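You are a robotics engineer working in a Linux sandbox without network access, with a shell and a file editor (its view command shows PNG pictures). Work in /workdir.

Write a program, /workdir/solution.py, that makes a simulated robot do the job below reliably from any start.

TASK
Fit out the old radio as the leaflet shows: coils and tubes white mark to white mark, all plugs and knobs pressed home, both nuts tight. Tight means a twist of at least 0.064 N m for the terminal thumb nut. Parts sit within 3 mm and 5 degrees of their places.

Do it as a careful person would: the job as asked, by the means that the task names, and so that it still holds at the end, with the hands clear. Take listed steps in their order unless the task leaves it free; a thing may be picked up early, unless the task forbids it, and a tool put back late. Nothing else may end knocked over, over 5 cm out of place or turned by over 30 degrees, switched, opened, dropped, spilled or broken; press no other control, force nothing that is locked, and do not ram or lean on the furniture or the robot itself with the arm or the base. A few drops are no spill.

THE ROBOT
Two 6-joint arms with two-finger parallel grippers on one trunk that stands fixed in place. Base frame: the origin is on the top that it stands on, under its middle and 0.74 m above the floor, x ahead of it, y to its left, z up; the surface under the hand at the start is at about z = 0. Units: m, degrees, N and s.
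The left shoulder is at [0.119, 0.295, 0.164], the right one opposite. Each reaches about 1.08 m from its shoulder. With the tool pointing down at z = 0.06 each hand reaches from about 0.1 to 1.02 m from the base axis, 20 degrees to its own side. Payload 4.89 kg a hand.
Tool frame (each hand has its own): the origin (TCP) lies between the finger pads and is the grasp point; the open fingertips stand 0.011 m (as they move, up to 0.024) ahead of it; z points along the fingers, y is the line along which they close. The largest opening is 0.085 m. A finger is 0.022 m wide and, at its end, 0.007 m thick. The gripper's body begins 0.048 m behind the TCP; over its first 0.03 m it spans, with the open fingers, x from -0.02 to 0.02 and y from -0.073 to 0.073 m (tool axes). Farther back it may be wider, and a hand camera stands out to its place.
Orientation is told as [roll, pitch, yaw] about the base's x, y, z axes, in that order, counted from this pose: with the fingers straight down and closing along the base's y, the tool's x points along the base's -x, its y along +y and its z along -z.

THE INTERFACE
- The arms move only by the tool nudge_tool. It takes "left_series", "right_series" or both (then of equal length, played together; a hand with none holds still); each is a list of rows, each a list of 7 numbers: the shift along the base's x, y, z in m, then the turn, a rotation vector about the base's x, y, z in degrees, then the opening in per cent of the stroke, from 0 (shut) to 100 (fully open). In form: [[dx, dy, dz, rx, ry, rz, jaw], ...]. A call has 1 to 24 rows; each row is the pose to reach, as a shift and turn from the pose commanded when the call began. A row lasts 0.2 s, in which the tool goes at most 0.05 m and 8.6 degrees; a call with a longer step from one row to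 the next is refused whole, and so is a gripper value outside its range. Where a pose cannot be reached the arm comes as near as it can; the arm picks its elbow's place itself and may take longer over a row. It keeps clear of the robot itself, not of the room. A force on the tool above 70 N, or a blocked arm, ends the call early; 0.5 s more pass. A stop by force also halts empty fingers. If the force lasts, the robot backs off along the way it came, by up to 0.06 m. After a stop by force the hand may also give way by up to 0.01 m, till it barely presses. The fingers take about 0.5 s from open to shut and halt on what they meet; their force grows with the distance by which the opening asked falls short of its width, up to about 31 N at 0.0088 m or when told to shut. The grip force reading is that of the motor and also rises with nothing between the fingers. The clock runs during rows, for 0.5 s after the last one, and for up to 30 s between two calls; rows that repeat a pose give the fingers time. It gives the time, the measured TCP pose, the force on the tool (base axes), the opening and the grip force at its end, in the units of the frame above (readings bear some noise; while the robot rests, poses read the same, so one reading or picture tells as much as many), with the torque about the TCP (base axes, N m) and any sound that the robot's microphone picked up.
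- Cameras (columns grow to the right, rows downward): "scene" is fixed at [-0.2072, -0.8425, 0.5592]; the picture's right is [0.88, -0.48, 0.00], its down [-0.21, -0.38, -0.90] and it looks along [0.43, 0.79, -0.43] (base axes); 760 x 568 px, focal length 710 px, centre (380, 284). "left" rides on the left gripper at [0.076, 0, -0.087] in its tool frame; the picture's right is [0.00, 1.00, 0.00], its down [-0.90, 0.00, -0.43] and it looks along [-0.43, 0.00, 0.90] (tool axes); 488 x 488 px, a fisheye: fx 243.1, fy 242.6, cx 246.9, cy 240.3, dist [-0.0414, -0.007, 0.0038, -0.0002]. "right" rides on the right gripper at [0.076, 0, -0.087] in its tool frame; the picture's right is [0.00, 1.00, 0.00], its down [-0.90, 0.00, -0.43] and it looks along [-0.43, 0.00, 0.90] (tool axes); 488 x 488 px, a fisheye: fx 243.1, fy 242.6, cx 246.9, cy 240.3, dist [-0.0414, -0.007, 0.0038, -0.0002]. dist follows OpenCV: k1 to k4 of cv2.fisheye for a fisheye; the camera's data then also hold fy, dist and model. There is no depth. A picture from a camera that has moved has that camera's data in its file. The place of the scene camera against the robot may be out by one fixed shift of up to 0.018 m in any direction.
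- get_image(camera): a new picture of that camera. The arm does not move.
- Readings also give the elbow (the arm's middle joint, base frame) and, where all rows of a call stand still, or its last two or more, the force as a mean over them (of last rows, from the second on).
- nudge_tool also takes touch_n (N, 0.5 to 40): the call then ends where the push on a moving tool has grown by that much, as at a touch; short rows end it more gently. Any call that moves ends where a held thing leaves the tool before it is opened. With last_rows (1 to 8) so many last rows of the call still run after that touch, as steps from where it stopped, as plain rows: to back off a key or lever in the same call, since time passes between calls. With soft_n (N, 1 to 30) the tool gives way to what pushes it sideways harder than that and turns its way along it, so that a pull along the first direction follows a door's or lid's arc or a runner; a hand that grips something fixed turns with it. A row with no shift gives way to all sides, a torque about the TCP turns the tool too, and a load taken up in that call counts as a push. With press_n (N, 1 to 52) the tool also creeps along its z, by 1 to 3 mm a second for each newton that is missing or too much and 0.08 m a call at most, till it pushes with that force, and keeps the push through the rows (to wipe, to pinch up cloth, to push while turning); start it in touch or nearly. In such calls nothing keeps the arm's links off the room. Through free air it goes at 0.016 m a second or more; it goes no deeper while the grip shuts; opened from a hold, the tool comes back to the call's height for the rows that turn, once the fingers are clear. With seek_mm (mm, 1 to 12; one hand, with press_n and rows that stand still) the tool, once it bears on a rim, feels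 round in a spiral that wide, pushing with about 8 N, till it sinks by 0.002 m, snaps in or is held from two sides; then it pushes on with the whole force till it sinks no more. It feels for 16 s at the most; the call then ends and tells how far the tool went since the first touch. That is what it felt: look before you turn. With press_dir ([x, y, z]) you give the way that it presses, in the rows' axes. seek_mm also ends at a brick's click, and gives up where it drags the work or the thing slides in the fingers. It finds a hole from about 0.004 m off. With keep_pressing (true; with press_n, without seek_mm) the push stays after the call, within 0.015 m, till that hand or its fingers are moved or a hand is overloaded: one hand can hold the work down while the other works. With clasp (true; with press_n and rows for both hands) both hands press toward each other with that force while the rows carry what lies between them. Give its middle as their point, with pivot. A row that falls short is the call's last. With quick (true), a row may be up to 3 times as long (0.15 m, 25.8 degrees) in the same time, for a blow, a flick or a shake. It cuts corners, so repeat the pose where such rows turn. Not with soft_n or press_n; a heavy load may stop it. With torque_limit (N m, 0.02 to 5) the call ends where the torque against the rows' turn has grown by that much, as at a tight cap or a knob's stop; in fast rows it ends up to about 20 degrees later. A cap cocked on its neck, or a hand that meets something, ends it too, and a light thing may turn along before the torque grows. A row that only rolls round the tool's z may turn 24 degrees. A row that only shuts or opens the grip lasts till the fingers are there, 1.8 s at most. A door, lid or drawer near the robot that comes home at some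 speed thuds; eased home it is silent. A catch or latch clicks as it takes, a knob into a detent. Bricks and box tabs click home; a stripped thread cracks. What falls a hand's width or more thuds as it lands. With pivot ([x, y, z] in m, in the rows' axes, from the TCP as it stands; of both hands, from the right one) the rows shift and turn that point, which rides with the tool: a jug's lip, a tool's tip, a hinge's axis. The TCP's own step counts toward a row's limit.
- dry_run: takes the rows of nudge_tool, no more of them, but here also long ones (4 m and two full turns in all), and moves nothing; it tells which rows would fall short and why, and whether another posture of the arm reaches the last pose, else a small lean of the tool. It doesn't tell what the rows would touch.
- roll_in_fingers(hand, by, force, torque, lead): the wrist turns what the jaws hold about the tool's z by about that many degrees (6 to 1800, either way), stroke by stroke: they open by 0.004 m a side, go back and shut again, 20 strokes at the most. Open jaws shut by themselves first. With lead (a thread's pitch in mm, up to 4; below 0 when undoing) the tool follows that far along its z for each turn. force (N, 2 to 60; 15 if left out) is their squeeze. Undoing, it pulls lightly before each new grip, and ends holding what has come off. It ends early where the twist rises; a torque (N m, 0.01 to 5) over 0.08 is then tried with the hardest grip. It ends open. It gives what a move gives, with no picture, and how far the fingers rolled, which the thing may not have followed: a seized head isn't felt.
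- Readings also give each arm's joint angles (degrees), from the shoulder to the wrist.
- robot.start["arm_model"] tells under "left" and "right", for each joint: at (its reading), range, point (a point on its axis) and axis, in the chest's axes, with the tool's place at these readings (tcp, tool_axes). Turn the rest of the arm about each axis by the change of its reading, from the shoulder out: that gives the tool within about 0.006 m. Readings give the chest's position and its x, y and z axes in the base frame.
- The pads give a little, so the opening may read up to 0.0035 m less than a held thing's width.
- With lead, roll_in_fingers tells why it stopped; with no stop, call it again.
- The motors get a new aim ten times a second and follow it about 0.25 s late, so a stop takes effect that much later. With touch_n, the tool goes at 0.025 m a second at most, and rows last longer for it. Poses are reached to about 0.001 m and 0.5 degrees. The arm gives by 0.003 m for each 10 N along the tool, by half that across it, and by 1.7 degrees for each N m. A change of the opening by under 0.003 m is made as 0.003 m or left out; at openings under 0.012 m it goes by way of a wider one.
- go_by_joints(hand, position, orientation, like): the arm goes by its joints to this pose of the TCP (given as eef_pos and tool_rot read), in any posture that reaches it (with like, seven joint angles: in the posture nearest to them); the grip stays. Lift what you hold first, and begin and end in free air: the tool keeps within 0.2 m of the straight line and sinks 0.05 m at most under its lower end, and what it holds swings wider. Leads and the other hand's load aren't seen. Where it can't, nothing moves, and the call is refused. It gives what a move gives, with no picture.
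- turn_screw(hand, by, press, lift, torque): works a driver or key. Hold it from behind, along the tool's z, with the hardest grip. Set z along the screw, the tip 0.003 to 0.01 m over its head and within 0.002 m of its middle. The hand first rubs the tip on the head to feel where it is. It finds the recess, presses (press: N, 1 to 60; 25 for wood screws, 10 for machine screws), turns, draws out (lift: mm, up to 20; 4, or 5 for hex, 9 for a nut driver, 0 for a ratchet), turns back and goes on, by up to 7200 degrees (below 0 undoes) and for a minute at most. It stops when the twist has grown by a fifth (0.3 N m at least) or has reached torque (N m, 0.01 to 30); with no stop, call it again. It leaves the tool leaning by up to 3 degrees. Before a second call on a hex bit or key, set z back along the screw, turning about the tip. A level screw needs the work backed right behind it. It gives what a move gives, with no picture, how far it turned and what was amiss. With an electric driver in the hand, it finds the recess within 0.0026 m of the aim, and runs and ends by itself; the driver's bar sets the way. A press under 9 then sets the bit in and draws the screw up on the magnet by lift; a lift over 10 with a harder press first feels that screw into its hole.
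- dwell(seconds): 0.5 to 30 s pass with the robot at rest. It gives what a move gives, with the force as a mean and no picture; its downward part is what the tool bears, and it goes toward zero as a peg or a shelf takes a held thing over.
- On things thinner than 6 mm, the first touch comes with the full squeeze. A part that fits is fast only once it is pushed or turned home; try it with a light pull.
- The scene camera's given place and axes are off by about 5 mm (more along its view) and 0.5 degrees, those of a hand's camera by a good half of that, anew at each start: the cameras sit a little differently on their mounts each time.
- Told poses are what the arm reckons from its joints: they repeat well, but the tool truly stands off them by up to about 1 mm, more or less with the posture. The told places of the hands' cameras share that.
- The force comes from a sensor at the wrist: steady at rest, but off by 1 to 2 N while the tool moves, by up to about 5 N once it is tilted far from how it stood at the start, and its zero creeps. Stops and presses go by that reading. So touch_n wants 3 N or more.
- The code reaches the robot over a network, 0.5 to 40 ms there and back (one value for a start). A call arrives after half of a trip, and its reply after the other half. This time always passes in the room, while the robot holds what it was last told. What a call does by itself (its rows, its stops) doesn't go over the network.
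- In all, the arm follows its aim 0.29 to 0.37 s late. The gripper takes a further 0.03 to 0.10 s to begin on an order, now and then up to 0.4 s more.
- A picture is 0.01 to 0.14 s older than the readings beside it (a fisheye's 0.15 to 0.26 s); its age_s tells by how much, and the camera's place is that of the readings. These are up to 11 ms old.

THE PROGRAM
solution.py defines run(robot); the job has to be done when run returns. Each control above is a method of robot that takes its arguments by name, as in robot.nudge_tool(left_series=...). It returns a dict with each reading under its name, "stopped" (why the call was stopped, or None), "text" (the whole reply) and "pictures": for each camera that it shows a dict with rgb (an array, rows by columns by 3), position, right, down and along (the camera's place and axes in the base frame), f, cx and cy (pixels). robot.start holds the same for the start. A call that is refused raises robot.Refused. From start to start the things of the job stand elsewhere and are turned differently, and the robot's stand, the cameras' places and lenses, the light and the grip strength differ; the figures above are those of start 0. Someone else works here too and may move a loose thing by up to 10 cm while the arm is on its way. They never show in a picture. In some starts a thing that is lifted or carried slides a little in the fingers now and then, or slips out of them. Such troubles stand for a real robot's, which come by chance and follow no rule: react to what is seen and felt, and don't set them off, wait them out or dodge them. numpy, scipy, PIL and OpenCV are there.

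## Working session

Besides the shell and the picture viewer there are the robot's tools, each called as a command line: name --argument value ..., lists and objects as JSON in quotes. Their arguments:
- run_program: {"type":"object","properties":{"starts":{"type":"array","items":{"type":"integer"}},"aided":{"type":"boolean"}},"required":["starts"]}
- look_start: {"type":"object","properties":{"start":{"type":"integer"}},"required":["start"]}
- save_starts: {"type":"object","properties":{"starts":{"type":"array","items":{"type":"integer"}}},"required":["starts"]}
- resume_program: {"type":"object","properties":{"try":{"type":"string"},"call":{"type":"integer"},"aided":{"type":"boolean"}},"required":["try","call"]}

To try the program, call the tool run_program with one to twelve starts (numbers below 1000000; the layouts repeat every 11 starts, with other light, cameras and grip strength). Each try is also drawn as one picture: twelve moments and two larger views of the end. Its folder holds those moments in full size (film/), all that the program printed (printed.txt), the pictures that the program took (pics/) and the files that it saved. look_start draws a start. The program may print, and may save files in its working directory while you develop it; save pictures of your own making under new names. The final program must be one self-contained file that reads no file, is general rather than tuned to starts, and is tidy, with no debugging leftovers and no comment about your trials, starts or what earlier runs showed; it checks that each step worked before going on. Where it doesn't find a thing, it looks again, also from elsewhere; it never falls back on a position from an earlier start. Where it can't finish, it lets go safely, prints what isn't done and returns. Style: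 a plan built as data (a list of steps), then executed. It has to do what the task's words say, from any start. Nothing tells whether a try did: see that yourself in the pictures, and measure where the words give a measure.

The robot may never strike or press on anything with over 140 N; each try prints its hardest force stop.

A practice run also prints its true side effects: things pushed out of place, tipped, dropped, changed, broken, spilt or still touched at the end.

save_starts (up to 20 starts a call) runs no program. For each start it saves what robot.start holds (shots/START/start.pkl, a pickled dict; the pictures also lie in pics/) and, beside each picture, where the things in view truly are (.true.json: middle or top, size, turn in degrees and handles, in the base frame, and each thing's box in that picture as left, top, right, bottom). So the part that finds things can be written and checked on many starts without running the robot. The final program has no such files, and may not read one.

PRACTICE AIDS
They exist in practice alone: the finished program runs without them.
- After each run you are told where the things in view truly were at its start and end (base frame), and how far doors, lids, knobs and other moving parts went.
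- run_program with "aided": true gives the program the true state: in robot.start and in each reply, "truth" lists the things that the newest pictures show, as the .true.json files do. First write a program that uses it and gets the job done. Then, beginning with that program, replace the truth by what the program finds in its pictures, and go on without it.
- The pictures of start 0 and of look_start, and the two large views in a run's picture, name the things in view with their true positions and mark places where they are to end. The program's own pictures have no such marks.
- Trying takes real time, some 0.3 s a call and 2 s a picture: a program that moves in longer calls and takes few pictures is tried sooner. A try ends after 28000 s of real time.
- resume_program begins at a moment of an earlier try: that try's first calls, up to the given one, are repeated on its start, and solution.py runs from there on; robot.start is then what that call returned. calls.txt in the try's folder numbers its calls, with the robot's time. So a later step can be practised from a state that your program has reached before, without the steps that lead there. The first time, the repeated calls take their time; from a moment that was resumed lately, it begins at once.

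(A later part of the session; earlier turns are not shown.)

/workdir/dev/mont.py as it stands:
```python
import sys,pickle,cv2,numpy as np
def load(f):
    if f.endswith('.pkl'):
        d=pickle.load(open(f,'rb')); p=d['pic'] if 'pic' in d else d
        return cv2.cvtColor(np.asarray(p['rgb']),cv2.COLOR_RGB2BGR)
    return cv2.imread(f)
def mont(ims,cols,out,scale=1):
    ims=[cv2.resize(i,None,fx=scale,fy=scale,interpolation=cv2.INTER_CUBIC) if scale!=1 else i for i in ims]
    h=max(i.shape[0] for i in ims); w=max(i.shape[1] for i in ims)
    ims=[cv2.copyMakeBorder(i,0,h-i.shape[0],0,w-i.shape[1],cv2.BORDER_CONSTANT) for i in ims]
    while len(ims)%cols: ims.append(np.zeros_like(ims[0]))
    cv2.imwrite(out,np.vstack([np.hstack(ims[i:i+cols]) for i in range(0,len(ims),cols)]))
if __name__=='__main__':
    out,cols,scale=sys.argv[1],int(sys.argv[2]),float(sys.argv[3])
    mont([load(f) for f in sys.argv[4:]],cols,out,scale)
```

```bash
cd /workdir; cat dev/d4_job.py
```

```text
# ---------------------------------------------------------------------------------------------
# The job
# ---------------------------------------------------------------------------------------------

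SEEK, PUSH, FIRM_PUSHES = 9, (23, 28), (34, 45)  # newtons: feeling for the seat, in the fingers, on the top
TWIST, PITCH = 0.11, 0.8  # for the thumb nuts: N m and mm
RUN_DOWN = 1500, 4300  # the least and the most degrees by which a nut turns till it is tight
ABOVE = 0.055
SETBACKS = 10, 30  # a step is given up after so many of one sort, or of all sorts together


@dataclass(eq=False)
class Step:
    """A part of this kind is to go to `seat` in the radio's frame: `start` sets it on, `finish` makes it fast."""
    name: str
    kind: Kind
    seat: np.ndarray
    start: str
    finish: str


@dataclass
class Seated:
    """A part that stands in its seat, the hand that put it there, and how far it has been turned."""
    part: Part
    hand: str
    tool: np.ndarray
    turned: float = 0.0


def plug_step(kind, socket):
    seat = pose(np.array((*SOCKETS[socket], SOCKET_TOP)) * MM, turn(Z * -90))
    return Step(f"{kind.name} in socket {socket + 1}", kind, seat, "push", "press_home")


def knob_step(kind, shaft):
    at, _, top = DRUMS[shaft]
    return Step(f"{kind.name} on shaft {shaft + 1}", kind, pose(np.array((*at, top + 2.5)) * MM), "push", "press_home")


def nut_step(post):
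    seat = pose(np.array((*POSTS[post], COLLAR_TOP)) * MM)
    return Step(f"thumb nut on terminal {post + 1}", THUMB_NUT, seat, "set_on", "tighten")


PLAN = [
    plug_step(GREEN_COIL, 0),
    plug_step(RED_COIL, 2),
    plug_step(DETECTOR, 3),
    plug_step(AMPLIFIER, 1),
    plug_step(AMPLIFIER, 4),
    plug_step(AMPLIFIER, 5),
    knob_step(TUNING_DIAL, 0),
    knob_step(TUNING_DIAL, 1),
    knob_step(FILAMENT_KNOB, 2),
    nut_step(0),
    nut_step(1),
]


class Job:
    """Works through the steps of a plan, checking each one and trying again where it has to."""

    def __init__(self, robot, plan):
        self.body = Body(robot, Room())
        self.scene = Scene(self.body)
        self.handler = Handler(self.body, self.scene)
        self.to_do, self.seated = list(plan), None

    def wanted(self):
        return [step.kind for step in self.to_do]

    def seat_options(self, step, hand, grip, yaws):
        """The turns of a part about its seat that the hand has room for, best first, each with its way."""
        options = []
        for yaw in yaws:
            tool = self.scene.radio @ spun(step.seat, yaw) @ inverse(grip)
            way = [shifted(tool, ABOVE * Z), tool]
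            way += [spun(tool, swing) for swing in (-150, 0, 150)] if step.finish == "tighten" else []
            leeway = self.body.leeway(hand, way, step.kind.width * MM + 0.01, ["radio"])
            if leeway > -0.003:
                options.append((apart(self.body.aim[hand], tool)[1] - 20000 * min(leeway, 0.015), yaw, way))
        return [option[1:] for option in sorted(options, key=lambda option: option[0])]

    def fetch(self, step):
        """Pick up a part for the step. A plug is picked up by the hand that will not fit it."""
        grip = inverse(top_grip(step.kind))
        fitters = [hand for hand in HANDS if len(self.seat_options(step, hand, grip, range(0, 360, 15))) > 1]
        self.handler.suitable = [other(hand) if step.kind.base else hand for hand in fitters] or HANDS
        self.handler.pick(step.kind, self.wanted())

    def check_grip(self, view):
        """See in the hand's own view whether the part has slid in the fingers, and allow for it."""
        hold = self.handler.hold
        if hold.kind.base:
            grip, support = self.handler.refit([view], [0.003] * 3 + [4, 4, 0])
            eye, tip = CAMERA_MOUNT[:3, 3], hold.kind.tip(hold.grip)
            sight = hold.kind.tip(grip) - eye
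            slip = eye + sight * (tip - eye)[2] / sight[2] - tip
            if support > 0.48 and norm(slip) > 0.002:
                hold.grip = swung(hold.grip, np.degrees(np.cross(Z, slip) / (tip[2] - PINCH)))
        else:
            grip, support = self.handler.refit([view], [0.002, 0.0002, 0.001, 0, 2, 0])
            if support > 0.3 and apart(grip, hold.grip)[0] > 0.0012:
                hold.grip = grip

    def fit(self, step):
        """Carry the held part over its seat, look, and set it on."""
        body, scene, hold = self.body, self.scene, self.handler.hold
        hand, kind = hold.hand, hold.kind
        options = self.seat_options(step, hand, hold.grip, [0] if kind.base else range(0, 360, 15))
        if not options:
            hold.stage = "hand_back" if kind.base else "lay_down"
            return
        yaw, way = options[0]
        body.travel(hand, way[0], way[1:])
        view = scene.look(hand)
        if not scene.refit_radio(view):
            scene.find_radio()
            raise Trouble("the radio is not where it was seen")
        self.check_grip(view)
        tool = scene.radio @ spun(step.seat, yaw) @ inverse(hold.grip)
        hold.stage, body.heard = "inspect" if kind.base else "lay_down", ""
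        try:
            body.settle(hand, shifted(tool, 0.02 * Z), kind.tip(hold.grip))
            getattr(self, step.start)(step, hand, tool)
        finally:
            if self.handler.hold:
                body.glide(hand, shifted(body.aim[hand], 0.04 * Z), 0.04)

    def leave(self, step, hand, tool):
        """From now on the held part counts as standing in its seat."""
        self.handler.give_up()
        self.seated = Seated(Part(step.kind, self.scene.radio @ step.seat), hand, tool)
        self.scene.add(self.seated.part, self.scene.fitted)

    def done(self, step):
        self.to_do.remove(step)
        self.seated = None

    def withdraw(self, hand, width):
        """Open the fingers a little and lift them off the part."""
        self.body.grip(hand, max(self.body.gap(hand), width + 0.009))
        self.body.glide(hand, shifted(self.body.aim[hand], HOVER * Z))

    def push(self, step, hand, tool):
        """Push a plug or a knob onto its seat; `tool` is where the hand is when it is home."""
        body, plug = self.body, bool(step.kind.base)
        force = float(np.clip(body.squeeze(hand), *PUSH))
        left = body.feel(hand, tool, 5, 0.01)
        for seek in (left > 0.005 and not plug, True):
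            if seek:
                body.press(hand, SEEK, seek_mm=3)
            left = body.sink(hand, force, tool[2, 3])
            if body.snapped() or left < 0.007:
                break
        home = body.snapped() and left < 0.006
        if not home and (left > 0.008 or (plug and not body.held_down(hand))):
            raise Trouble("it does not go on its seat")
        self.leave(step, hand, tool)
        if home:
            self.done(step)
        self.withdraw(hand, step.kind.width * MM)

    def press_home(self, step):
        """Press on the top of the seated part with the shut fingers; returns whether it went home."""
        body, hand = self.body, self.seated.hand
        top = apply(self.seated.part.place, Z * (step.kind.length + finger_reach(0)))
        tool = frame(top, -Z, self.seated.tool[:3, 0])
        body.travel(hand, shifted(tool, 0.04 * Z), [tool])
        body.grip(hand, 0)
        body.settle(hand, shifted(tool, 0.015 * Z))
        body.feel(hand, shifted(tool, -0.004 * Z), 5, 0.015)
        for force in FIRM_PUSHES:
            left = body.sink(hand, force, top[2])
            if body.snapped():
                break
        body.glide(hand, shifted(tool, 0.04 * Z))
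        return -0.004 < left < (0.0035 if body.snapped() else 0.002)

    def set_on(self, step, hand, tool):
        """Set a nut on its post; `tool` is where the hand is when the nut is tight."""
        body, hold = self.body, self.handler.hold
        left = body.feel(hand, tool, 4, 0.008)
        for way in ({"soft_n": 2}, {"seek_mm": 3}):
            if left > 0.0065:
                left = body.press(hand, SEEK, **way) - tool[2, 3]
        if left < 0.002:
            hold.grip = hold.kind.reversed(hold.grip)
            raise Trouble("its thread does not catch, so it is turned over")
        if left > 0.0095:
            raise Trouble("it does not go on its post")
        self.leave(step, hand, tool)

    def return_to_seat(self, step):
        """Bring the open fingers round the seated part again, unless they are there."""
        body, hand, tool = self.body, self.seated.hand, shifted(self.seated.tool, 0.004 * Z)
        if apart(body.tool(hand), tool)[0] > 0.012:
            body.grip(hand, step.kind.width * MM + 0.014)
            body.travel(hand, shifted(tool, ABOVE * Z), [tool])
            body.settle(hand, shifted(tool, 0.04 * Z))
            body.feel(hand, tool)

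    def tighten(self, step):
        """Turn the seated nut till the twist is there twice in a row; returns whether it has run down."""
        seated, stops = self.seated, 0
        self.return_to_seat(step)
        for _ in range(10):
            turned, stopped = self.body.roll(seated.hand, 720, PITCH, torque=TWIST)
            seated.turned += turned
            stops = stops + 1 if "rose to the torque" in stopped else 0
            if stops == 2 or seated.turned > RUN_DOWN[1]:
                break
        tight = stops == 2 and seated.turned > RUN_DOWN[0]
        if tight:
            self.withdraw(seated.hand, step.kind.width * MM)
        return tight

    def take_back(self, step):
        """Take a part that cannot be made fast off its seat again."""
        body, handler, seated, kind = self.body, self.handler, self.seated, step.kind
        self.return_to_seat(step)
        there = handler.shut(seated.hand, kind.width * MM)
        for _ in range(5):
            if not (there and step.finish == "tighten" and body.held_down(seated.hand)):
                break
            seated.turned -= abs(body.roll(seated.hand, -720, -PITCH, torque=2 * TWIST)[0])
            body.grip(seated.hand, 0)
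        if body.slide(seated.hand, shifted(body.aim[seated.hand], 0.04 * Z), 0.02, touch_n=30):
            self.withdraw(seated.hand, kind.width * MM)
            raise Trouble("it neither goes home nor comes off")
        self.scene.forget(seated.part)
        self.seated = None
        if there:
            handler.note(seated.hand, kind, inverse(top_grip(kind)), "inspect" if kind.base else "lay_down")
        else:
            handler.lost_at = seated.part.place
        raise Trouble("it did not go home")

    def advance(self, step):
        """Do the next thing that the step needs."""
        handler = self.handler
        handler.notice_loss()
        if not self.scene.surveyed:
            self.scene.survey(self.wanted())
        elif self.seated:
            if getattr(self, step.finish)(step):
                self.done(step)
            else:
                self.take_back(step)
        elif handler.hold is None:
            self.fetch(step)
        elif handler.hold.stage == "fit":
            self.fit(step)
        else:
            getattr(handler, handler.hold.stage)()

    def carry_out(self, step):
        """Returns whether the step was done."""
        setbacks, self.handler.failed = [], []
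        for _ in range(5 * SETBACKS[1]):
            try:
                self.advance(step)
            except Trouble as trouble:
                print(f"{step.name}: {trouble}")
                setbacks.append(str(trouble))
                if setbacks.count(setbacks[-1]) == SETBACKS[0] or len(setbacks) == SETBACKS[1]:
                    break
            if step not in self.to_do:
                break
        return step not in self.to_do

    def clear_away(self):
        """Lay down what is still held and raise both hands."""
        handler = self.handler
        for _ in range(4):
            try:
                handler.notice_loss()
                if handler.hold and handler.hold.kind.base and handler.hold.stage in ("inspect", "fit", "hand_back"):
                    handler.hand_back()
                if handler.hold:
                    handler.lay_down()
                for hand in HANDS:
                    self.body.park(hand)
                return
            except Trouble as trouble:
                print(f"Clearing away: {trouble}")


def run(robot):
    job = Job(robot, PLAN)
    for step in PLAN:
        if not job.carry_out(step):
            break
    job.clear_away()
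    for step in job.to_do:
        print(f"Not done: {step.name}")
    if not job.to_do:
        print("The radio is fitted out.")
```

```bash
cd /workdir; cat dev/e13.py; cat dev/h_log.py; cat dev/resume.json; cat dev/x_util.py; cat /tmp/c90.py; cat dev/dv.py; sed -n 80,200p runs/027_start104/calls.txt | cut -c1-200; cat runs/027_start104/printed.txt
```

```text
def run0(robot):
    import json
    C=json.load(open('/workdir/dev/resume.json'))
    robot.start={**pickle.load(open('/workdir/shots/0/start.pkl','rb')),**robot.start}
    job=Job(robot,PLAN[C['first']:]); b,sc,H=job.body,job.scene,job.handler
    D=pickle.load(open('/workdir/runs/'+C['view'],'rb'))
    sc.set_radio(D['radio']); sc.mounts.update(D['mounts']); sc.mats=D['mats']; sc.set_holder(D['holder'])
    lp=pose((*C['leaflet'],0)); sc.room.solids['leaflet']=moved(LEAFLET,lp); sc.room.back_wall=C['leaflet'][0]+0.21
    sc.leaflet_foot=[Solid(lp@pose((0.15,0,0)),np.array((0.15,0.22,0.01)))]
    K={k.name:k for k in (GREEN_COIL,RED_COIL,DETECTOR,AMPLIFIER,TUNING_DIAL,FILAMENT_KNOB,THUMB_NUT)}
    for n,p in D['loose']: sc.add(Part(K[n],p))
    for n,p in D['fitted']: sc.add(Part(K[n],p),sc.fitted)
    sc.surveyed=True
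    if D['hold']:
        h,k,g,st=D['hold']; H.note(h,K[k],g,st); b.jaw[h]=0
    for step in PLAN[C['first']:C['last']+1]:
        print(job.carry_out(step))
    job.clear_away()

import sys, os, traceback
LOG=open('log.txt','w',buffering=1); STATE={}
def log(*a): print(*a,file=LOG)
def chain(n=2):
    f=sys._getframe(n); out=[]
    while f and f.f_code.co_name!='carry_out' and len(out)<9:
        if f.f_code.co_name not in ('call','follow','advance','<listcomp>','run','run0','wrapped','slide','<module>'): out.append(f.f_code.co_name)
        f=f.f_back
    return '.'.join(out[::-1])
def r1(v,k=1): return np.round(np.array(v,float),k).tolist()
class Proxy:
    def __init__(s,robot): s.robot=robot; s.n=0; s.start=robot.start; s.Refused=robot.Refused; s.truth=robot.start.get('truth'); s.t0=time.time()
    def __getattr__(s,name):
        def wrapped(**kw):
            r=getattr(s.robot,name)(**kw); s.n+=1; c=chain(); job=STATE.get('job')
            if name=='dry_run':
                if 'every row' not in r['text']: log(s.n,c,'DRY',r['text'][:200])
                return r
            if name=='get_image':
                h=kw['camera']; b=job.body; pic=dict(r['pictures'][h]); pic['rgb']=cv2.imencode('.png',np.asarray(pic['rgb'],np.uint8))[1]
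                hold=job.handler.hold; sc=job.scene
                os.makedirs('v',exist_ok=True)
                pickle.dump({'pic':pic,'hand':h,'tool':{k:b.tool(k) for k in HANDS},'gap':{k:b.gap(k) for k in HANDS},'joints':{k:b.joints(k) for k in HANDS},'truth':r.get('truth'),'tag':c,'mounts':dict(sc.mounts),'mats':dict(sc.mats),'radio':sc.radio,'holder':sc.holder,
                  'hold':hold and (hold.hand,hold.kind.name,hold.grip,hold.stage),'loose':[(p.kind.name,p.place) for p in sc.loose],'fitted':[(p.kind.name,p.place) for p in sc.fitted]},open(f'v/{s.n:04d}.pkl','wb'))
                s.truth=r.get('truth'); log(s.n,c,'IMG',h); return r
            h=kw.get('hand') or ('left' if 'left_series' in kw else 'right')
            o={k:v for k,v in kw.items() if not k.endswith('series') and k!='hand'}
            ex={k:v for k,v in r.items() if k not in ('text','pictures','truth','stopped') and not k.startswith(('left_','right_','chest','time','stopped in')) and 'allow a turn' not in k and v is not None}
            notes=[l for l in r['text'].split('\n') if not l.startswith(('left_','right_','chest','time','stopped in','heard','truth')) and 'allow a turn' not in l]
            log(s.n,c,h[0],f"t={r['time_s']}",r1(np.array(r[h+'_eef_pos'])*1000),r[h+'_tool_rot'],'F',r[h+'_force'],'g',round(r[h+'_finger_gap']*1000,1),r[h+'_grip_force'],o or '',('STOP '+r['stopped'][:110]) if r['stopped'] else '',r.get('heard') or '',' | '.join(notes)[:500])
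            return r
        return wrapped
_fit=fit
def fit(shape,place,views,sigma,*a,**k):
    r=_fit(shape,place,views,sigma,*a,**k); c=chain()
    if 'find_parts' not in c and 'find_board' not in c and 'judge_fallen' not in c:
        d=inverse(place)@r[0]; log('   fit',c,f'sup {r[1]:.2f}','d',r1(d[:3,3]*1000),r1(turn_vector(d[:3,:3])),'cam',r1(r[2]*[1e3,1e3,1e3,1,1,1],2) if abs(r[2]).max()>1e-7 else '')
    return r
_carry=Job.carry_out
def carry_out(self,step):
    log('=====',step.name,'wall',round(time.time()-self.body.robot.t0)); return _carry(self,step)
Job.carry_out=carry_out
_init=Job.__init__
def init(self,robot,plan): _init(self,robot,plan); STATE['job']=self
Job.__init__=init
_print=print
def print(*a,**k):
    if 'file' not in k: _print('!!',*a,file=LOG)
    _print(*a,**k)
_approach=Handler.approach
def approach(self,g):
    log('   grasp',g.part.kind.name,g.hand,'direct' if g.direct else 'INDIRECT','at',r1(g.part.middle*1000),'tilt',round(angle_between(g.tool[:3,2],-Z)),'w',round(g.width*1000,1),'spare',g.spare); return _approach(self,g)
Handler.approach=approach
_judge=judge_fallen
def judge_fallen(kind,place,evidence,solids):
    m,p=_judge(kind,place,evidence,solids); c=chain()
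    if m>0.6 or 'examine' in c: log('   judge',c[-30:],kind.name,f'{m:.2f}',r1(kind.middle(p)*1000),'tilt',round(angle_between(p[:3,2],Z)),'truth',[(r1(np.array(t['centre'])*1000),t['tilt']) for t in STATE['job'].body.robot.truth or [] if norm(np.array(t['centre'])-kind.middle(p))<0.02 and t['name'][-4:]==kind.name[-4:]][:1])
    return m,p
_note=Handler.note
def note(self,hand,kind,grip,stage):
    log('   hold',hand,kind.name,stage,r1(grip[:3,3]*1000),'axis',r1(grip[:3,2],3),'x',round(heading(grip[:3,0]),1)); _note(self,hand,kind,grip,stage)
Handler.note=note
for _n in ('push','set_on'):
    def _w(f):
        def wrapped(self,step,hand,tool): log('   home tool',r1(tool[:3,3]*1000)); return f(self,step,hand,tool)
        return wrapped
    setattr(Job,_n,_w(getattr(Job,_n)))
run0=run
def run(robot):
    p=Proxy(robot)
    try: run0(p)
    except Exception: log(traceback.format_exc()); raise
    _print('wall',round(time.time()-p.t0),'sim',STATE['job'].body.state['time_s'],'calls',p.n)
{"view":"020_start64/v/0328.pkl","first":4,"last":4,"leaflet":[0.535,-0.03]}

import pickle, time
def truth_room(robot):
    room=Room(); things={}
    for t in robot.start['truth']:
        things.setdefault(t['name'],[])
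        if not any(u['centre']==t['centre'] for u in things[t['name']]): things[t['name']].append(t)
    for n,ts in things.items():
        for i,t in enumerate(ts):
            c=np.array(t['centre']); R=turn(Z*t['yaw']); s=np.array(t['size'])
            if n=='leaflet':
                T=pose((c[0],c[1],0),R)@pose((0,-0.0965,0),turn(X*60))
                room.solids[n]=[Solid(T@pose((0,0.153,-0.04)),(0.21,0.153,0.04))]
            elif t['tilt']>45:
                room.solids[f'{n}{i}']=[Solid(pose(c,R@turn(X*90)),s/2,True)]
            else: room.solids[f'{n}{i}']=[Solid(pose(c,R),s/2)]
    return room,things
def snap(b,h,name,**extra):
    b.rest(h,1)
    r=b.robot.get_image(camera=h)
    pickle.dump({'pic':r['pictures'][h],'hand':h,'tool':{k:b.tool(k) for k in HANDS},'gap':{k:b.gap(k) for k in HANDS},'truth':r.get('truth'),**extra},open(f'{name}.pkl','wb'))
    return r
def viewing(target,dist,az,tilt,roll=0):
    """tool pose whose camera looks at target; az: where the camera stands, tilt from vertical"""
    back=turn(Z*az)@turn(Y*tilt)@Z
    cam=frame(np.asarray(target)+back*dist,-back,turn(Z*az)@-Y)
    cam=spun(cam,roll)@pose(axes=turn(X*-10))
    return cam@inverse(CAMERA_MOUNT)
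def show(b,h,tag=''):
    s=b.state; d,a=apart(b.aim[h],b.tool(h))
    print(tag,h,'t',s['time_s'],'pos',s[h+'_eef_pos'],'rot',s[h+'_tool_rot'],'F',s[h+'_force'],'T',s[h+'_wrist_torque'],'gap',s[h+'_finger_gap'],s[h+'_grip_force'],'err',((b.tool(h)-b.aim[h])[:3,3]*1000).round(1),round(a,2),(s['stopped'] or '')[:50],flush=True)
def look(b,h,mounts,name=None,**extra):
    r=b.robot.get_image(camera=h); pic=r['pictures'][h]
    tools={k:b.tool(k) for k in HANDS}
    if name: pickle.dump({'pic':pic,'hand':h,'tool':tools,'gap':{k:b.gap(k) for k in HANDS},'joints':{k:b.joints(k) for k in HANDS},'truth':r.get('truth'),**extra},open(f'{name}.pkl','wb'))
    balls=np.vstack([np.concatenate(b.arms[k].balls(b.joints(k),b.gap(k)),1)[0] for k in HANDS])
    v=View(pic,h,tools,balls,mounts); v.truth=r.get('truth'); return v
def extra(b):
    print('   ',{k:v for k,v in b.state.items() if k not in ('text','pictures','truth') and not k.startswith(('left_','right_','chest','time')) and 'allow a turn' not in k and v is not None},flush=True)
class Resumed:
    def __init__(s,robot):
        s.robot=robot; s.Refused=robot.Refused
        s.start={**pickle.load(open('/workdir/shots/0/start.pkl','rb')),**robot.start}
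    def __getattr__(s,n): return getattr(s.robot,n)
def mm(b,h,tag,ref=(0,0,0)):
    s=b.state; print(tag,np.round((np.array(s[h+'_eef_pos']))*1000-ref,1),s[h+'_tool_rot'],'F',s[h+'_force'],'T',s[h+'_wrist_torque'],'g',round(s[h+'_finger_gap']*1000,1),s.get('heard') or '',(s['stopped'] or '')[27:90],flush=True)
import sys,json; sys.path.insert(0,'/workdir/dev')
from dv import *
M=mounts6()
def pv(run,name):
    d=json.load(open(f'/workdir/runs/{run}/pics/{name}.json')); d['rgb']=cv2.imread(f'/workdir/runs/{run}/pics/{name}.png')[...,::-1].copy()
    hand=name.split('_')[1]; cam=np.eye(4); cam[:3,3]=d['position']; cam[:3,:3]=np.array([d['right'],d['down'],d['along']]).T
    tool=cam@inverse(CAMERA_MOUNT); b=hand_balls(0.05).copy(); b[:,:3]=apply(tool,b[:,:3])
    return View(d,hand,{hand:tool},b,dict.fromkeys(HANDS,CAMERA_MOUNT))
if __name__=='__main__':
    run='026_start90'
    names=sorted(os.path.basename(f)[:-4] for f in glob.glob(f'/workdir/runs/{run}/pics/*.png') if 'scene' not in f)
    sv=[pv(run,n) for n in names[2:12]]
    mats={h:mat_hue([v for v in sv if v.hand==h]) for h in HANDS}; print(mats)
    for n in ('543_left','565_left','587_left','609_left','633_left','654_left','674_right','690_right','709_left','740_left'):
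        v=pv(run,n); kind=TUNING_DIAL
        at=(0.052,-0.223,0) if int(n[:3])<700 else (*v.tools[v.hand][:2,3],0)
        place,sup=fit_resting(kind,pose(at),[v]); middle=kind.middle(place); out=[]
        for m in (mats,{v.hand:mat_hue([v])}):
            ch=Chart([v],m,0.005,middle[:2]-0.08,middle[:2]+0.08)
            out.append(max([s for s,a,_ in ch.matches(kind.look,[0]) if norm(a-middle[:2])<0.02],default=0))
        print(n,np.round(middle,4),'sup %.2f'%sup,np.round(out,2),mat_hue([v]))
import sys,glob,os,pickle,time; sys.path.insert(0,'/workdir/dev')
from mont import load,mont
exec(''.join(open(f).read() for f in sorted(glob.glob('/workdir/dev/[a-d]_*.py')+glob.glob('/workdir/dev/[a-d][0-9]_*.py'),key=lambda f:os.path.basename(f).replace('_','0'))))
np.set_printoptions(suppress=True,linewidth=200,precision=4)
START=pickle.load(open('/workdir/shots/0/start.pkl','rb')); ARMS={h:Arm(h,START) for h in HANDS}
def mounts6():
    G=pickle.load(open('/workdir/dev/G6.pkl','rb'))
    return {h:CAMERA_MOUNT@pose(np.array([G[h+k] for k in 'xyz'])/1000,turn([G[h+k] for k in 'abc'])) for h in HANDS}
def loadview(f,mounts):
    D=pickle.load(open(f,'rb'))
    balls=[]
    for h in HANDS:
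        q=D['joints'][h] if 'joints' in D else ARMS[h].solve(D['tool'][h])
        if q is not None: balls.append(np.concatenate(ARMS[h].balls(q,D['gap'][h]),1)[0])
    v=View(D['pic'],D['hand'],D['tool'],np.vstack(balls),mounts); v.D=D; v.name=os.path.basename(f)[:-4]
    return v
def draw(v,items,carrier=None,scale=4,half=60,centre=None,mask=False,gain=1.0):
    cam=inverse(v.place(carrier)); o=np.clip(v.rgb[...,::-1]*gain,0,255).astype(np.uint8).copy()
    if mask: o[v.depth<5]=o[v.depth<5]//2+np.array([70,0,0],np.uint8)
    o=cv2.resize(o,None,fx=scale,fy=scale,interpolation=cv2.INTER_CUBIC); c=None
    for shape,T in items:
        rel=cam@T; e=shape.edges(inverse(rel)[:3,3]); L=apply(rel,e[:,:3]); ok=v.sees(L); uv=v.pixels(L)
        if c is None: c=(uv.min(0)+uv.max(0))/2
        for u,k in zip(uv,ok): cv2.circle(o,tuple(np.round(((u+0.5)*scale-0.5)*16).astype(int)),12,(255,255,0) if k else (255,0,255),-1,cv2.LINE_AA,4)
    if half is None: return o
    c=np.clip(c if centre is None else centre,half,487-half); x,y=(np.array(c)*scale).astype(int); h=int(half*scale)
    return o[y-h:y+h,x-h:x+h]
KINDS={k.name:k for k in (GREEN_COIL,RED_COIL,DETECTOR,AMPLIFIER,TUNING_DIAL,FILAMENT_KNOB,THUMB_NUT)}
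TRUE={'green coil':'green radio coil','red coil':'red radio coil','thumb nut':'terminal thumb nut'}
def lv(f):
    D=pickle.load(open(f,'rb')); D['pic']['rgb']=cv2.imdecode(D['pic']['rgb'],1)
    balls=np.vstack([np.concatenate(ARMS[h].balls(D['joints'][h],D['gap'][h]),1)[0] for h in HANDS])
    v=View(D['pic'],D['hand'],D['tool'],balls,D['mounts']); v.D=D; v.name=os.path.basename(f)[:-4]; return v
def tags(run,pat):
    return [f'/workdir/runs/{run}/v/{int(l.split()[0]):04d}.pkl' for l in open(f'/workdir/runs/{run}/log.txt') if ' IMG ' in l and pat in l.split()[1]]
80 101.8 s nudge_tool
81 101.8 s get_image
82 102.9 s nudge_tool
83 106.0 s nudge_tool
84 107.4 s nudge_tool
85 108.8 s nudge_tool
86 110.1 s nudge_tool
87 110.1 s dry_run
88 111.4 s nudge_tool
89 112.8 s nudge_tool
90 113.6 s nudge_tool
91 113.7 s get_image
92 114.9 s nudge_tool
93 115.8 s nudge_tool
94 115.8 s get_image
95 117.2 s nudge_tool
96 118.1 s nudge_tool
97 118.1 s get_image
98 119.5 s nudge_tool
99 120.4 s nudge_tool
100 120.4 s get_image
101 121.7 s nudge_tool
102 122.5 s nudge_tool
103 122.5 s get_image
104 124.0 s nudge_tool
105 124.8 s nudge_tool
106 124.8 s get_image
107 125.8 s nudge_tool
108 126.6 s nudge_tool
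109 126.6 s get_image
110 130.3 s nudge_tool
111 131.1 s nudge_tool
112 131.1 s get_image
113 132.4 s nudge_tool
114 132.7 s dry_run
115 134.9 s nudge_tool
116 134.9 s dry_run
117 140.4 s nudge_tool
118 142.8 s nudge_tool
119 143.7 s nudge_tool
120 143.7 s get_image
121 144.8 s nudge_tool
122 145.6 s nudge_tool
123 146.5 s nudge_tool
124 147.6 s nudge_tool
125 150.6 s nudge_tool
126 151.4 s nudge_tool
127 168.0 s nudge_tool
128 168.8 s nudge_tool
129 171.8 s nudge_tool
130 172.7 s nudge_tool
131 174.5 s nudge_tool
132 176.3 s nudge_tool
133 176.4 s dry_run
134 181.8 s nudge_tool
135 182.7 s nudge_tool
136 182.7 s dry_run
137 185.2 s nudge_tool
138 186.8 s nudge_tool
139 187.6 s nudge_tool
140 187.7 s get_image
141 189.1 s nudge_tool
142 189.9 s nudge_tool
143 190.0 s get_image
144 191.3 s nudge_tool
145 192.2 s nudge_tool
146 192.2 s get_image
147 193.7 s nudge_tool
148 194.5 s nudge_tool
149 194.5 s get_image
150 196.0 s nudge_tool
151 196.8 s nudge_tool
152 196.8 s get_image
153 198.3 s nudge_tool
154 199.1 s nudge_tool
155 199.2 s get_image
156 199.6 s dry_run
157 200.8 s nudge_tool
158 204.4 s nudge_tool
159 205.3 s nudge_tool
160 205.3 s get_image
161 206.6 s nudge_tool
162 207.4 s nudge_tool
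163 207.4 s get_image
164 208.7 s nudge_tool
165 209.5 s nudge_tool
166 209.5 s get_image
167 210.8 s nudge_tool
168 211.6 s nudge_tool
169 211.7 s get_image
170 213.1 s nudge_tool
171 213.9 s nudge_tool
172 214.0 s get_image
173 215.4 s nudge_tool
174 216.3 s nudge_tool
175 216.3 s get_image
176 216.7 s dry_run
177 217.9 s nudge_tool
178 221.8 s nudge_tool
179 222.6 s nudge_tool
180 222.6 s get_image
181 223.9 s nudge_tool
182 224.7 s nudge_tool
183 224.7 s get_image
184 226.1 s nudge_tool
185 226.9 s nudge_tool
186 227.0 s get_image
187 228.3 s nudge_tool
188 229.2 s nudge_tool
189 229.2 s get_image
190 230.8 s nudge_tool
191 231.6 s nudge_tool
192 231.6 s get_image
193 233.1 s nudge_tool
194 233.9 s nudge_tool
195 233.9 s get_image
196 234.3 s dry_run
197 235.6 s nudge_tool
198 239.2 s nudge_tool
199 240.1 s nudge_tool
200 240.1 s get_image
green coil in socket 1: it does not go on its seat
green coil in socket 1: its white mark was not found
green coil in socket 1: its white mark was not found
green coil in socket 1: its white mark was not found
green coil in socket 1: its white mark was not found
green coil in socket 1: its white mark was not found
green coil in socket 1: its white mark was not found
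green coil in socket 1: its white mark was not found
green coil in socket 1: its white mark was not found
green coil in socket 1: its white mark was not found
green coil in socket 1: its white mark was not found
Not done: green coil in socket 1
Not done: red coil in socket 3
Not done: detector tube in socket 4
Not done: amplifier tube in socket 2
Not done: amplifier tube in socket 5
Not done: amplifier tube in socket 6
Not done: tuning dial on shaft 1
Not done: tuning dial on shaft 2
Not done: filament knob on shaft 3
Not done: thumb nut on terminal 1
Not done: thumb nut on terminal 2
```

```bash
cd /workdir; cat dev/c1_vision.py; sed -n 1,400p dev/c3_kinds.py
```

```text
# ---------------------------------------------------------------------------------------------
# Pictures, and fitting a thing's edges to them
# ---------------------------------------------------------------------------------------------

class View:
    """A hand camera's picture, with where both hands were and what the robot hides in it."""

    def __init__(self, picture, hand, tools, balls, mounts):
        self.hand, self.tools, self.mounts = hand, tools, mounts
        self.rgb = np.asarray(picture["rgb"], np.uint8)
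        self.tone = cv2.GaussianBlur(np.sqrt(self.rgb + np.float32(5)), (0, 0), 0.7)
        self.focal = np.array([picture["f"], picture["fy"]])
        self.middle = np.array([picture["cx"], picture["cy"]])
        self.lens = np.append(np.array(picture["dist"])[::-1], 1.0)
        self.depth = np.full(self.rgb.shape[:2], 9.0, np.float32)
        self.depth = self.behind(balls).depth

    def behind(self, balls):
        """The same view, with what lies behind the balls counted as hidden."""
        view, layer = copy.copy(self), np.full_like(self.depth, 9.0)
        centres = apply(inverse(self.place()), balls[:, :3])
        ring = circle((0, 0, 0), 1, 14)[0]
        for i in np.argsort(-norm(centres)):
            distance, radius = norm(centres[i]), balls[i, 3]
            if distance > 1.3 * radius and centres[i, 2] > 0.2 * distance:
                rim = apply(frame(centres[i], centres[i], X), ring * 1.05 * radius - Z * radius ** 2 / distance)
                cv2.fillConvexPoly(layer, np.round(self.pixels(rim)).astype(np.int32), float(distance))
        view.depth = np.minimum(self.depth, layer)
        return view

    def place(self, carrier=None):
        """The camera's pose in the base frame, or in the tool frame of the hand named as carrier."""
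        place = self.tools[self.hand] @ self.mounts[self.hand]
        return place if carrier is None else inverse(self.tools[carrier]) @ place

    def pixels(self, local):
        off_axis = np.maximum(norm(local[..., :2]), 1e-9)
        angle = np.arctan2(off_axis, local[..., 2])
        scale = angle * np.polyval(self.lens, angle ** 2) / off_axis
        return local[..., :2] * scale[..., None] * self.focal + self.middle

    def sample(self, image, pixels):
        flat = pixels.reshape(-1, 2).astype(np.float32)
        padded = np.resize(flat, (len(flat) // 512 + 1, 512, 2))
        values = cv2.remap(image, padded, None, cv2.INTER_LINEAR)
        return values.reshape(-1, *image.shape[2:])[:len(flat)].reshape(*pixels.shape[:-1], *image.shape[2:])

    def sees(self, local):
        """Which points (camera frame) lie in the picture and are not hidden."""
        pixels = self.pixels(local)
        size = len(self.depth)
        inside = (norm(pixels - self.middle) < 0.5 * size) & (abs(pixels - size / 2).max(-1) < size / 2 - 6)
        cells = np.clip(np.round(pixels).astype(int), 0, size - 1)
        return inside & (self.depth[cells[..., 1], cells[..., 0]] > norm(local))


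def circle(middle, radius, count):
    """Points on a level circle, and its direction at each."""
    angles = (np.arange(count) + 0.5) * 2 * np.pi / count
    out = np.stack([np.cos(angles), np.sin(angles), 0 * angles], -1)
    return np.add(middle, radius * out), np.cross(Z, out)


def stretch(a, b, count):
    """Points on a straight line, and its direction at each."""
    return np.linspace(a, b, count + 2)[1:-1], np.tile(unit(np.subtract(b, a)), (count, 1))


def oblong(middle, half_x, half_y, count_x, count_y):
    corners = np.add(middle, np.array([(-1, -1, 0), (1, -1, 0), (1, 1, 0), (-1, 1, 0)]) * (half_x, half_y, 0))
    return [stretch(corners[i], corners[(i + 1) % 4], count_y if i % 2 else count_x) for i in range(4)]


def edge_rows(lines, contrast=0):
    """Rows of point, direction and contrast (+1: brighter on the left of the direction, -1: darker)."""
    return np.vstack([np.column_stack([p, d, np.full(len(p), contrast)]) for p, d in lines])


def sight_lines(points, eye):
    """Samples along the way from each point toward the eye."""
    steps = np.array([1.5, 3, 5, 8, 11, 15, 20, 26, 33, 41, 50, 60, 72, 86, 102]) / 1000
    return points[:, None] + unit(eye - points)[:, None] * steps[:, None]


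def unblocked(points, eye, solids):
    """Which points the solids leave in sight."""
    lines, free = sight_lines(points, eye), np.ones(len(points), bool)
    for solid in solids:
        near = np.flatnonzero(free & (norm(points - solid.place[:3, 3]) < 0.11 + norm(solid.half)))
        free[near] = solid.distance(lines[near]).min(-1) > -0.0004
    return free


def find_edges(view, local, directions, contrast, reach):
    """Search across each expected edge: its normal, how far off the edge lies (pixels), its weight."""
    pixels = view.pixels(local)
    along = unit(view.pixels(local + 1e-4 * directions) - pixels)
    normal = np.stack([-along[:, 1], along[:, 0]], -1)
    steps = np.arange(-reach - 1.5, reach + 1.51, 0.5)
    across = pixels[:, None] + steps[:, None] * normal[:, None]
    profile = np.mean([view.sample(view.tone, across + k * along[:, None]) for k in (-0.8, 0, 0.8)], 0)
    change, steps = profile[:, :-3] - profile[:, 3:], steps[:-3] + 0.75
    strength = np.where(contrast[:, None] == 0, norm(change),
                        np.maximum(change.sum(-1) * contrast[:, None], 0) / 1.7)
    middle = strength[:, 1:-1]
    peaks = (middle >= strength[:, :-2]) & (middle > strength[:, 2:])
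    merit = peaks * np.minimum(middle, 2.5) * np.exp(-0.6 * (steps[1:-1] / reach) ** 2)
    best, rows = merit.argmax(1) + 1, np.arange(len(pixels))
    before, peak, after = (strength[rows, best + k] for k in (-1, 0, 1))
    offset = steps[best] + 0.25 * (before - after) / np.minimum(before - 2 * peak + after, -1e-6)
    return normal, offset, np.clip((peak - 0.35) / 0.9, 0, 1) * (merit.max(1) > 0)


def nudged(place, change):
    return place @ pose(change[:3], turn(change[3:6]))


def fit(shape, place, views, sigma, reaches=(5, 3, 2, 1.5), carrier=None, camera_sigma=None):
    """Move a shape from `place` till its edges lie on those in the views.

    `sigma` is how far it may be off along and about its own axes. With `camera_sigma`, the first
    view's camera may be off as well. Returns the pose, the share of its edges that were found there,
    and the change to that camera.
    """
    spread = np.concatenate([sigma, np.full(6, 1e-9) if camera_sigma is None else camera_sigma]) + 1e-9
    probe = np.tile([1e-5] * 3 + [1e-2] * 3, 2)
    change, support = np.zeros(12), 0.0

    def relative(view, values):
        camera = view.place(carrier)
        if view.hand == views[0].hand:
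            camera = nudged(camera, values[6:])
        return inverse(camera) @ nudged(place, values)

    for reach in reaches:
        slopes, offsets, weights = [], [], []
        for view in views:
            now = relative(view, change)
            eye = inverse(now)[:3, 3]
            edges = shape.edges(eye)
            edges = edges[view.sees(apply(now, edges[:, :3]))]
            if len(edges) == 0:
                continue
            local = apply(now, edges[:, :3])
            normal, offset, weight = find_edges(view, local, edges[:, 3:6] @ now[:3, :3].T, edges[:, 6], reach)
            pixels, slope = view.pixels(local), np.zeros((len(edges), 12))
            for i in np.flatnonzero(spread > 1e-8):
                moved = view.pixels(apply(relative(view, change + probe * np.eye(12)[i]), edges[:, :3]))
                slope[:, i] = ((moved - pixels) * normal).sum(-1) / probe[i] * spread[i]
            slopes.append(slope)
            offsets.append(offset)
            weights.append(weight)
        if sum(map(len, offsets)) < 12:
            return place, 0.0, np.zeros(6)
        slope, offset, weight = np.vstack(slopes), np.concatenate(offsets), np.concatenate(weights)
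        step = np.zeros(12)
        for width in (1.0, 0.7, 0.5, 0.4, 0.4, 0.4):
            trust = weight / (1 + ((offset - slope @ step) / (width * reach)) ** 2) ** 2 / reach
            step = np.linalg.solve(slope.T @ (slope * trust[:, None]) + np.eye(12),
                                   slope.T @ (trust * offset) - change / spread)
        change += step * spread
        support = float(np.mean(weight * np.exp(-0.5 * ((offset - slope @ step) / 0.8) ** 2)))
    return nudged(place, change), support, change[6:]


# ---------------------------------------------------------------------------------------------
# Colours, and how each thing looks from above
# ---------------------------------------------------------------------------------------------

# Middle and spread of log(red / green), log(blue / green) and log(green), each counted from the mat's.
TINTS = {
    "mat": ((0.0, 0.0, -0.1), (0.07, 0.07, 0.45)),
    "red": ((1.2, 0.0, -0.5), (0.33, 0.3, 0.9)),
    "green": ((-0.52, -0.33, 0.05), (0.22, 0.22, 0.7)),
    "brown": ((0.56, -0.07, -0.4), (0.18, 0.17, 0.6)),
    "amber": ((0.38, -0.6, 0.0), (0.16, 0.33, 0.8)),
    "brass": ((0.33, -0.35, 0.5), (0.15, 0.4, 0.9)),
    "glass": ((0.17, 0.15, 0.15), (0.08, 0.08, 0.5)),
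    "black": ((0.23, 0.08, -0.95), (0.1, 0.11, 0.5)),
    "wood": ((0.38, -0.15, 0.4), (0.11, 0.11, 0.4)),
    "board": ((0.5, 0.08, -0.2), (0.22, 0.14, 0.8)),
    "paper": ((0.22, 0.07, 0.55), (0.09, 0.11, 0.35)),
}


def likeness(colour, tint):
    middle, spread = TINTS[tint]
    off = (colour - np.float32(middle)) / np.float32(spread)
    return np.exp(-0.5 * np.einsum("ijk,ijk->ij", off, off))


def bar(low, high, outer, inner=-1):
    """A region (mm) from low to high along a thing and, on both sides, from inner to outer across it."""
    return lambda u, v: (u > low) & (u < high) & (abs(v) < outer) & (abs(v) > inner)


def band(inner, outer):
    return lambda u, v: (np.hypot(u, v) >= inner) & (np.hypot(u, v) < outer)


def coil_look(tint):
    return [(tint, bar(-8, 22, 12), 0.6), ("brown", bar(-30, -13, 11), 0.3), ("mat", bar(-30, 30, 29, 23), 0.1)]


def tube_look(base, bulb):
    return [(base, bar(-44, -23, 11), 0.3), (bulb, bar(1, 37, 11), 0.4), ("thing", bar(-44, 40, 11), 0.15),
            ("mat", bar(-44, 30, 29, 23), 0.15)]


RADIO_LOOK = [("board", bar(-175, 175, 83), 0.3), ("thing", bar(-175, 175, 83), 0.4),
              ("mat", bar(-180, 180, 108, 96), 0.2), ("mat", lambda u, v: bar(-88, 88, 200, 188)(v, u), 0.1)]
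HOLDER_LOOK = [("wood", bar(-83, 83, 57), 0.3), ("thing", bar(-83, 83, 57), 0.4),
               ("mat", bar(-86, 86, 74, 66), 0.15), ("mat", lambda u, v: bar(-60, 60, 100, 92)(v, u), 0.15)]
LEAFLET_LOOK = [("paper", bar(0, 10, 205), 0.3), ("thing", bar(0, 24, 205), 0.3), ("mat", bar(-12, -2, 205), 0.2),
                ("mat", bar(0, 14, 236, 216), 0.2)]


@dataclass(eq=False)
class Kind:
    """A kind of part. Held from above, its foot is `hold` mm from the TCP and the jaws stand `width`
    mm apart; a plug lies on its side and is picked up by its base, `base` mm wide."""
    name: str
    shape: Shape
    look: list
    hold: float
    width: float
    base: float = 0
    reversible: bool = False  # it looks the same upside down

    @property
    def body(self):
        return self.shape.bodies[0]

    @property
    def length(self):
        return self.body.heights[-1]

    @property
    def tilt(self):
        """How far its axis leans from the upright when it rests as it should."""
        return 88 if self.base else 0

    @property
    def small(self):
        """Whether it is so small that much else looks like it."""
        return self.body.half.max() < 0.01

    @cached_property
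    def skin(self):
        """Points on its surface and in its core."""
        return np.vstack([circle(Z * height, radius * share, count)[0]
                          for height, radius in zip(self.body.heights, self.body.radii)
                          for share, count in ((1, 12), (0.5, 4), (0, 1))])

    def paint(self):
        """Its tints, each with points inside the part over which it shows."""
        if self.base:
            u, v = np.mgrid[-42:43:6, :1].reshape(2, -1)
            points = np.column_stack([v, v, u + self.length / MM / 2]) * MM
        else:
            u, v = np.mgrid[-3:4, -3:4].reshape(2, -1) * self.body.half[0] / MM / 3.5
            points = np.column_stack([u, v, np.full_like(u, 5)]) * MM
        return [(tint, points[region(u, v)]) for tint, region, _ in self.look if tint not in ("mat", "thing")]

    def girth(self, along, reach):
        """Its greatest width within `reach` of a place along its axis (all in mm)."""
        return 2 * self.body.radius((along + np.arange(-reach, reach + 1)) * MM).max() / MM

    def middle(self, place):
        return apply(place, Z * self.length / 2)

    def tip(self, place):
        """The point that meets the seat first."""
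        return apply(place, -Z * PIN_LENGTH * MM * bool(self.base))

    def resting(self, middle, angle):
        """Its pose when it rests on the mat as it should."""
        if not self.base:
            return pose((*middle[:2], 0))
        axis = turn(Z * angle) @ turn(Y * self.tilt) @ Z
        return frame((*(middle[:2] - axis[:2] * self.length / 2), self.base / 2 * MM), axis, Z)

    def tipped(self, middle, angle, tilt):
        """Its pose when it touches the table at a tilt."""
        place = pose((*middle[:2], 0), turn(Z * angle) @ turn(Y * tilt))
        return shifted(place, -Z * apply(place, self.skin)[:, 2].min())

    def reversed(self, place):
        """The pose that fills the same room the other way up."""
        return place @ pose(Z * self.length, turn(Y * 180))

    def balls(self, place):
        """Balls that cover a part of this kind."""
        radius = self.body.half[0]
        if self.base:
            balls = [(0, 0, z, 1.05 * radius) for z in np.linspace(0.002, self.length - 0.01, 7)]
        else:
            balls = [(*point, 0.007) for point in circle(0.005 * Z, radius - 0.005, 14)[0]]
            balls.append((0, 0, self.length / 2, self.width / 2 * MM))
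        balls = np.array(balls)
        return np.column_stack([apply(place, balls[:, :3]), balls[:, 3]])


GREEN_COIL = Kind("green coil", COIL, coil_look("green"), 54, 35.5, 31.5)
RED_COIL = Kind("red coil", COIL, coil_look("red"), 54, 35.5, 31.5)
DETECTOR = Kind("detector tube", TUBE, tube_look("amber", "amber"), 65, 35.5, 30.2)
AMPLIFIER = Kind("amplifier tube", TUBE, tube_look("black", "glass"), 65, 35.5, 30.2)
TUNING_DIAL = Kind("tuning dial", DIAL, [("black", band(19, 32), 0.7), ("mat", band(40, 46), 0.3)], 33.5, 33.7)
FILAMENT_KNOB = Kind("filament knob", KNOB, [("black", band(11, 19), 0.55), ("mat", band(25, 31), 0.45)], 33, 24)
THUMB_NUT = Kind("thumb nut", NUT, [("thing", band(0, 7), 0.45), ("brass", band(3, 7), 0.15),
                                    ("mat", band(13, 19), 0.4)], 25.7, 18, reversible=True)


@dataclass(eq=False)
class Part:
    kind: Kind
    place: np.ndarray
    fallen: bool = False  # it does not rest on the mat as it should

    @property
    def middle(self):
        return self.kind.middle(self.place)
```

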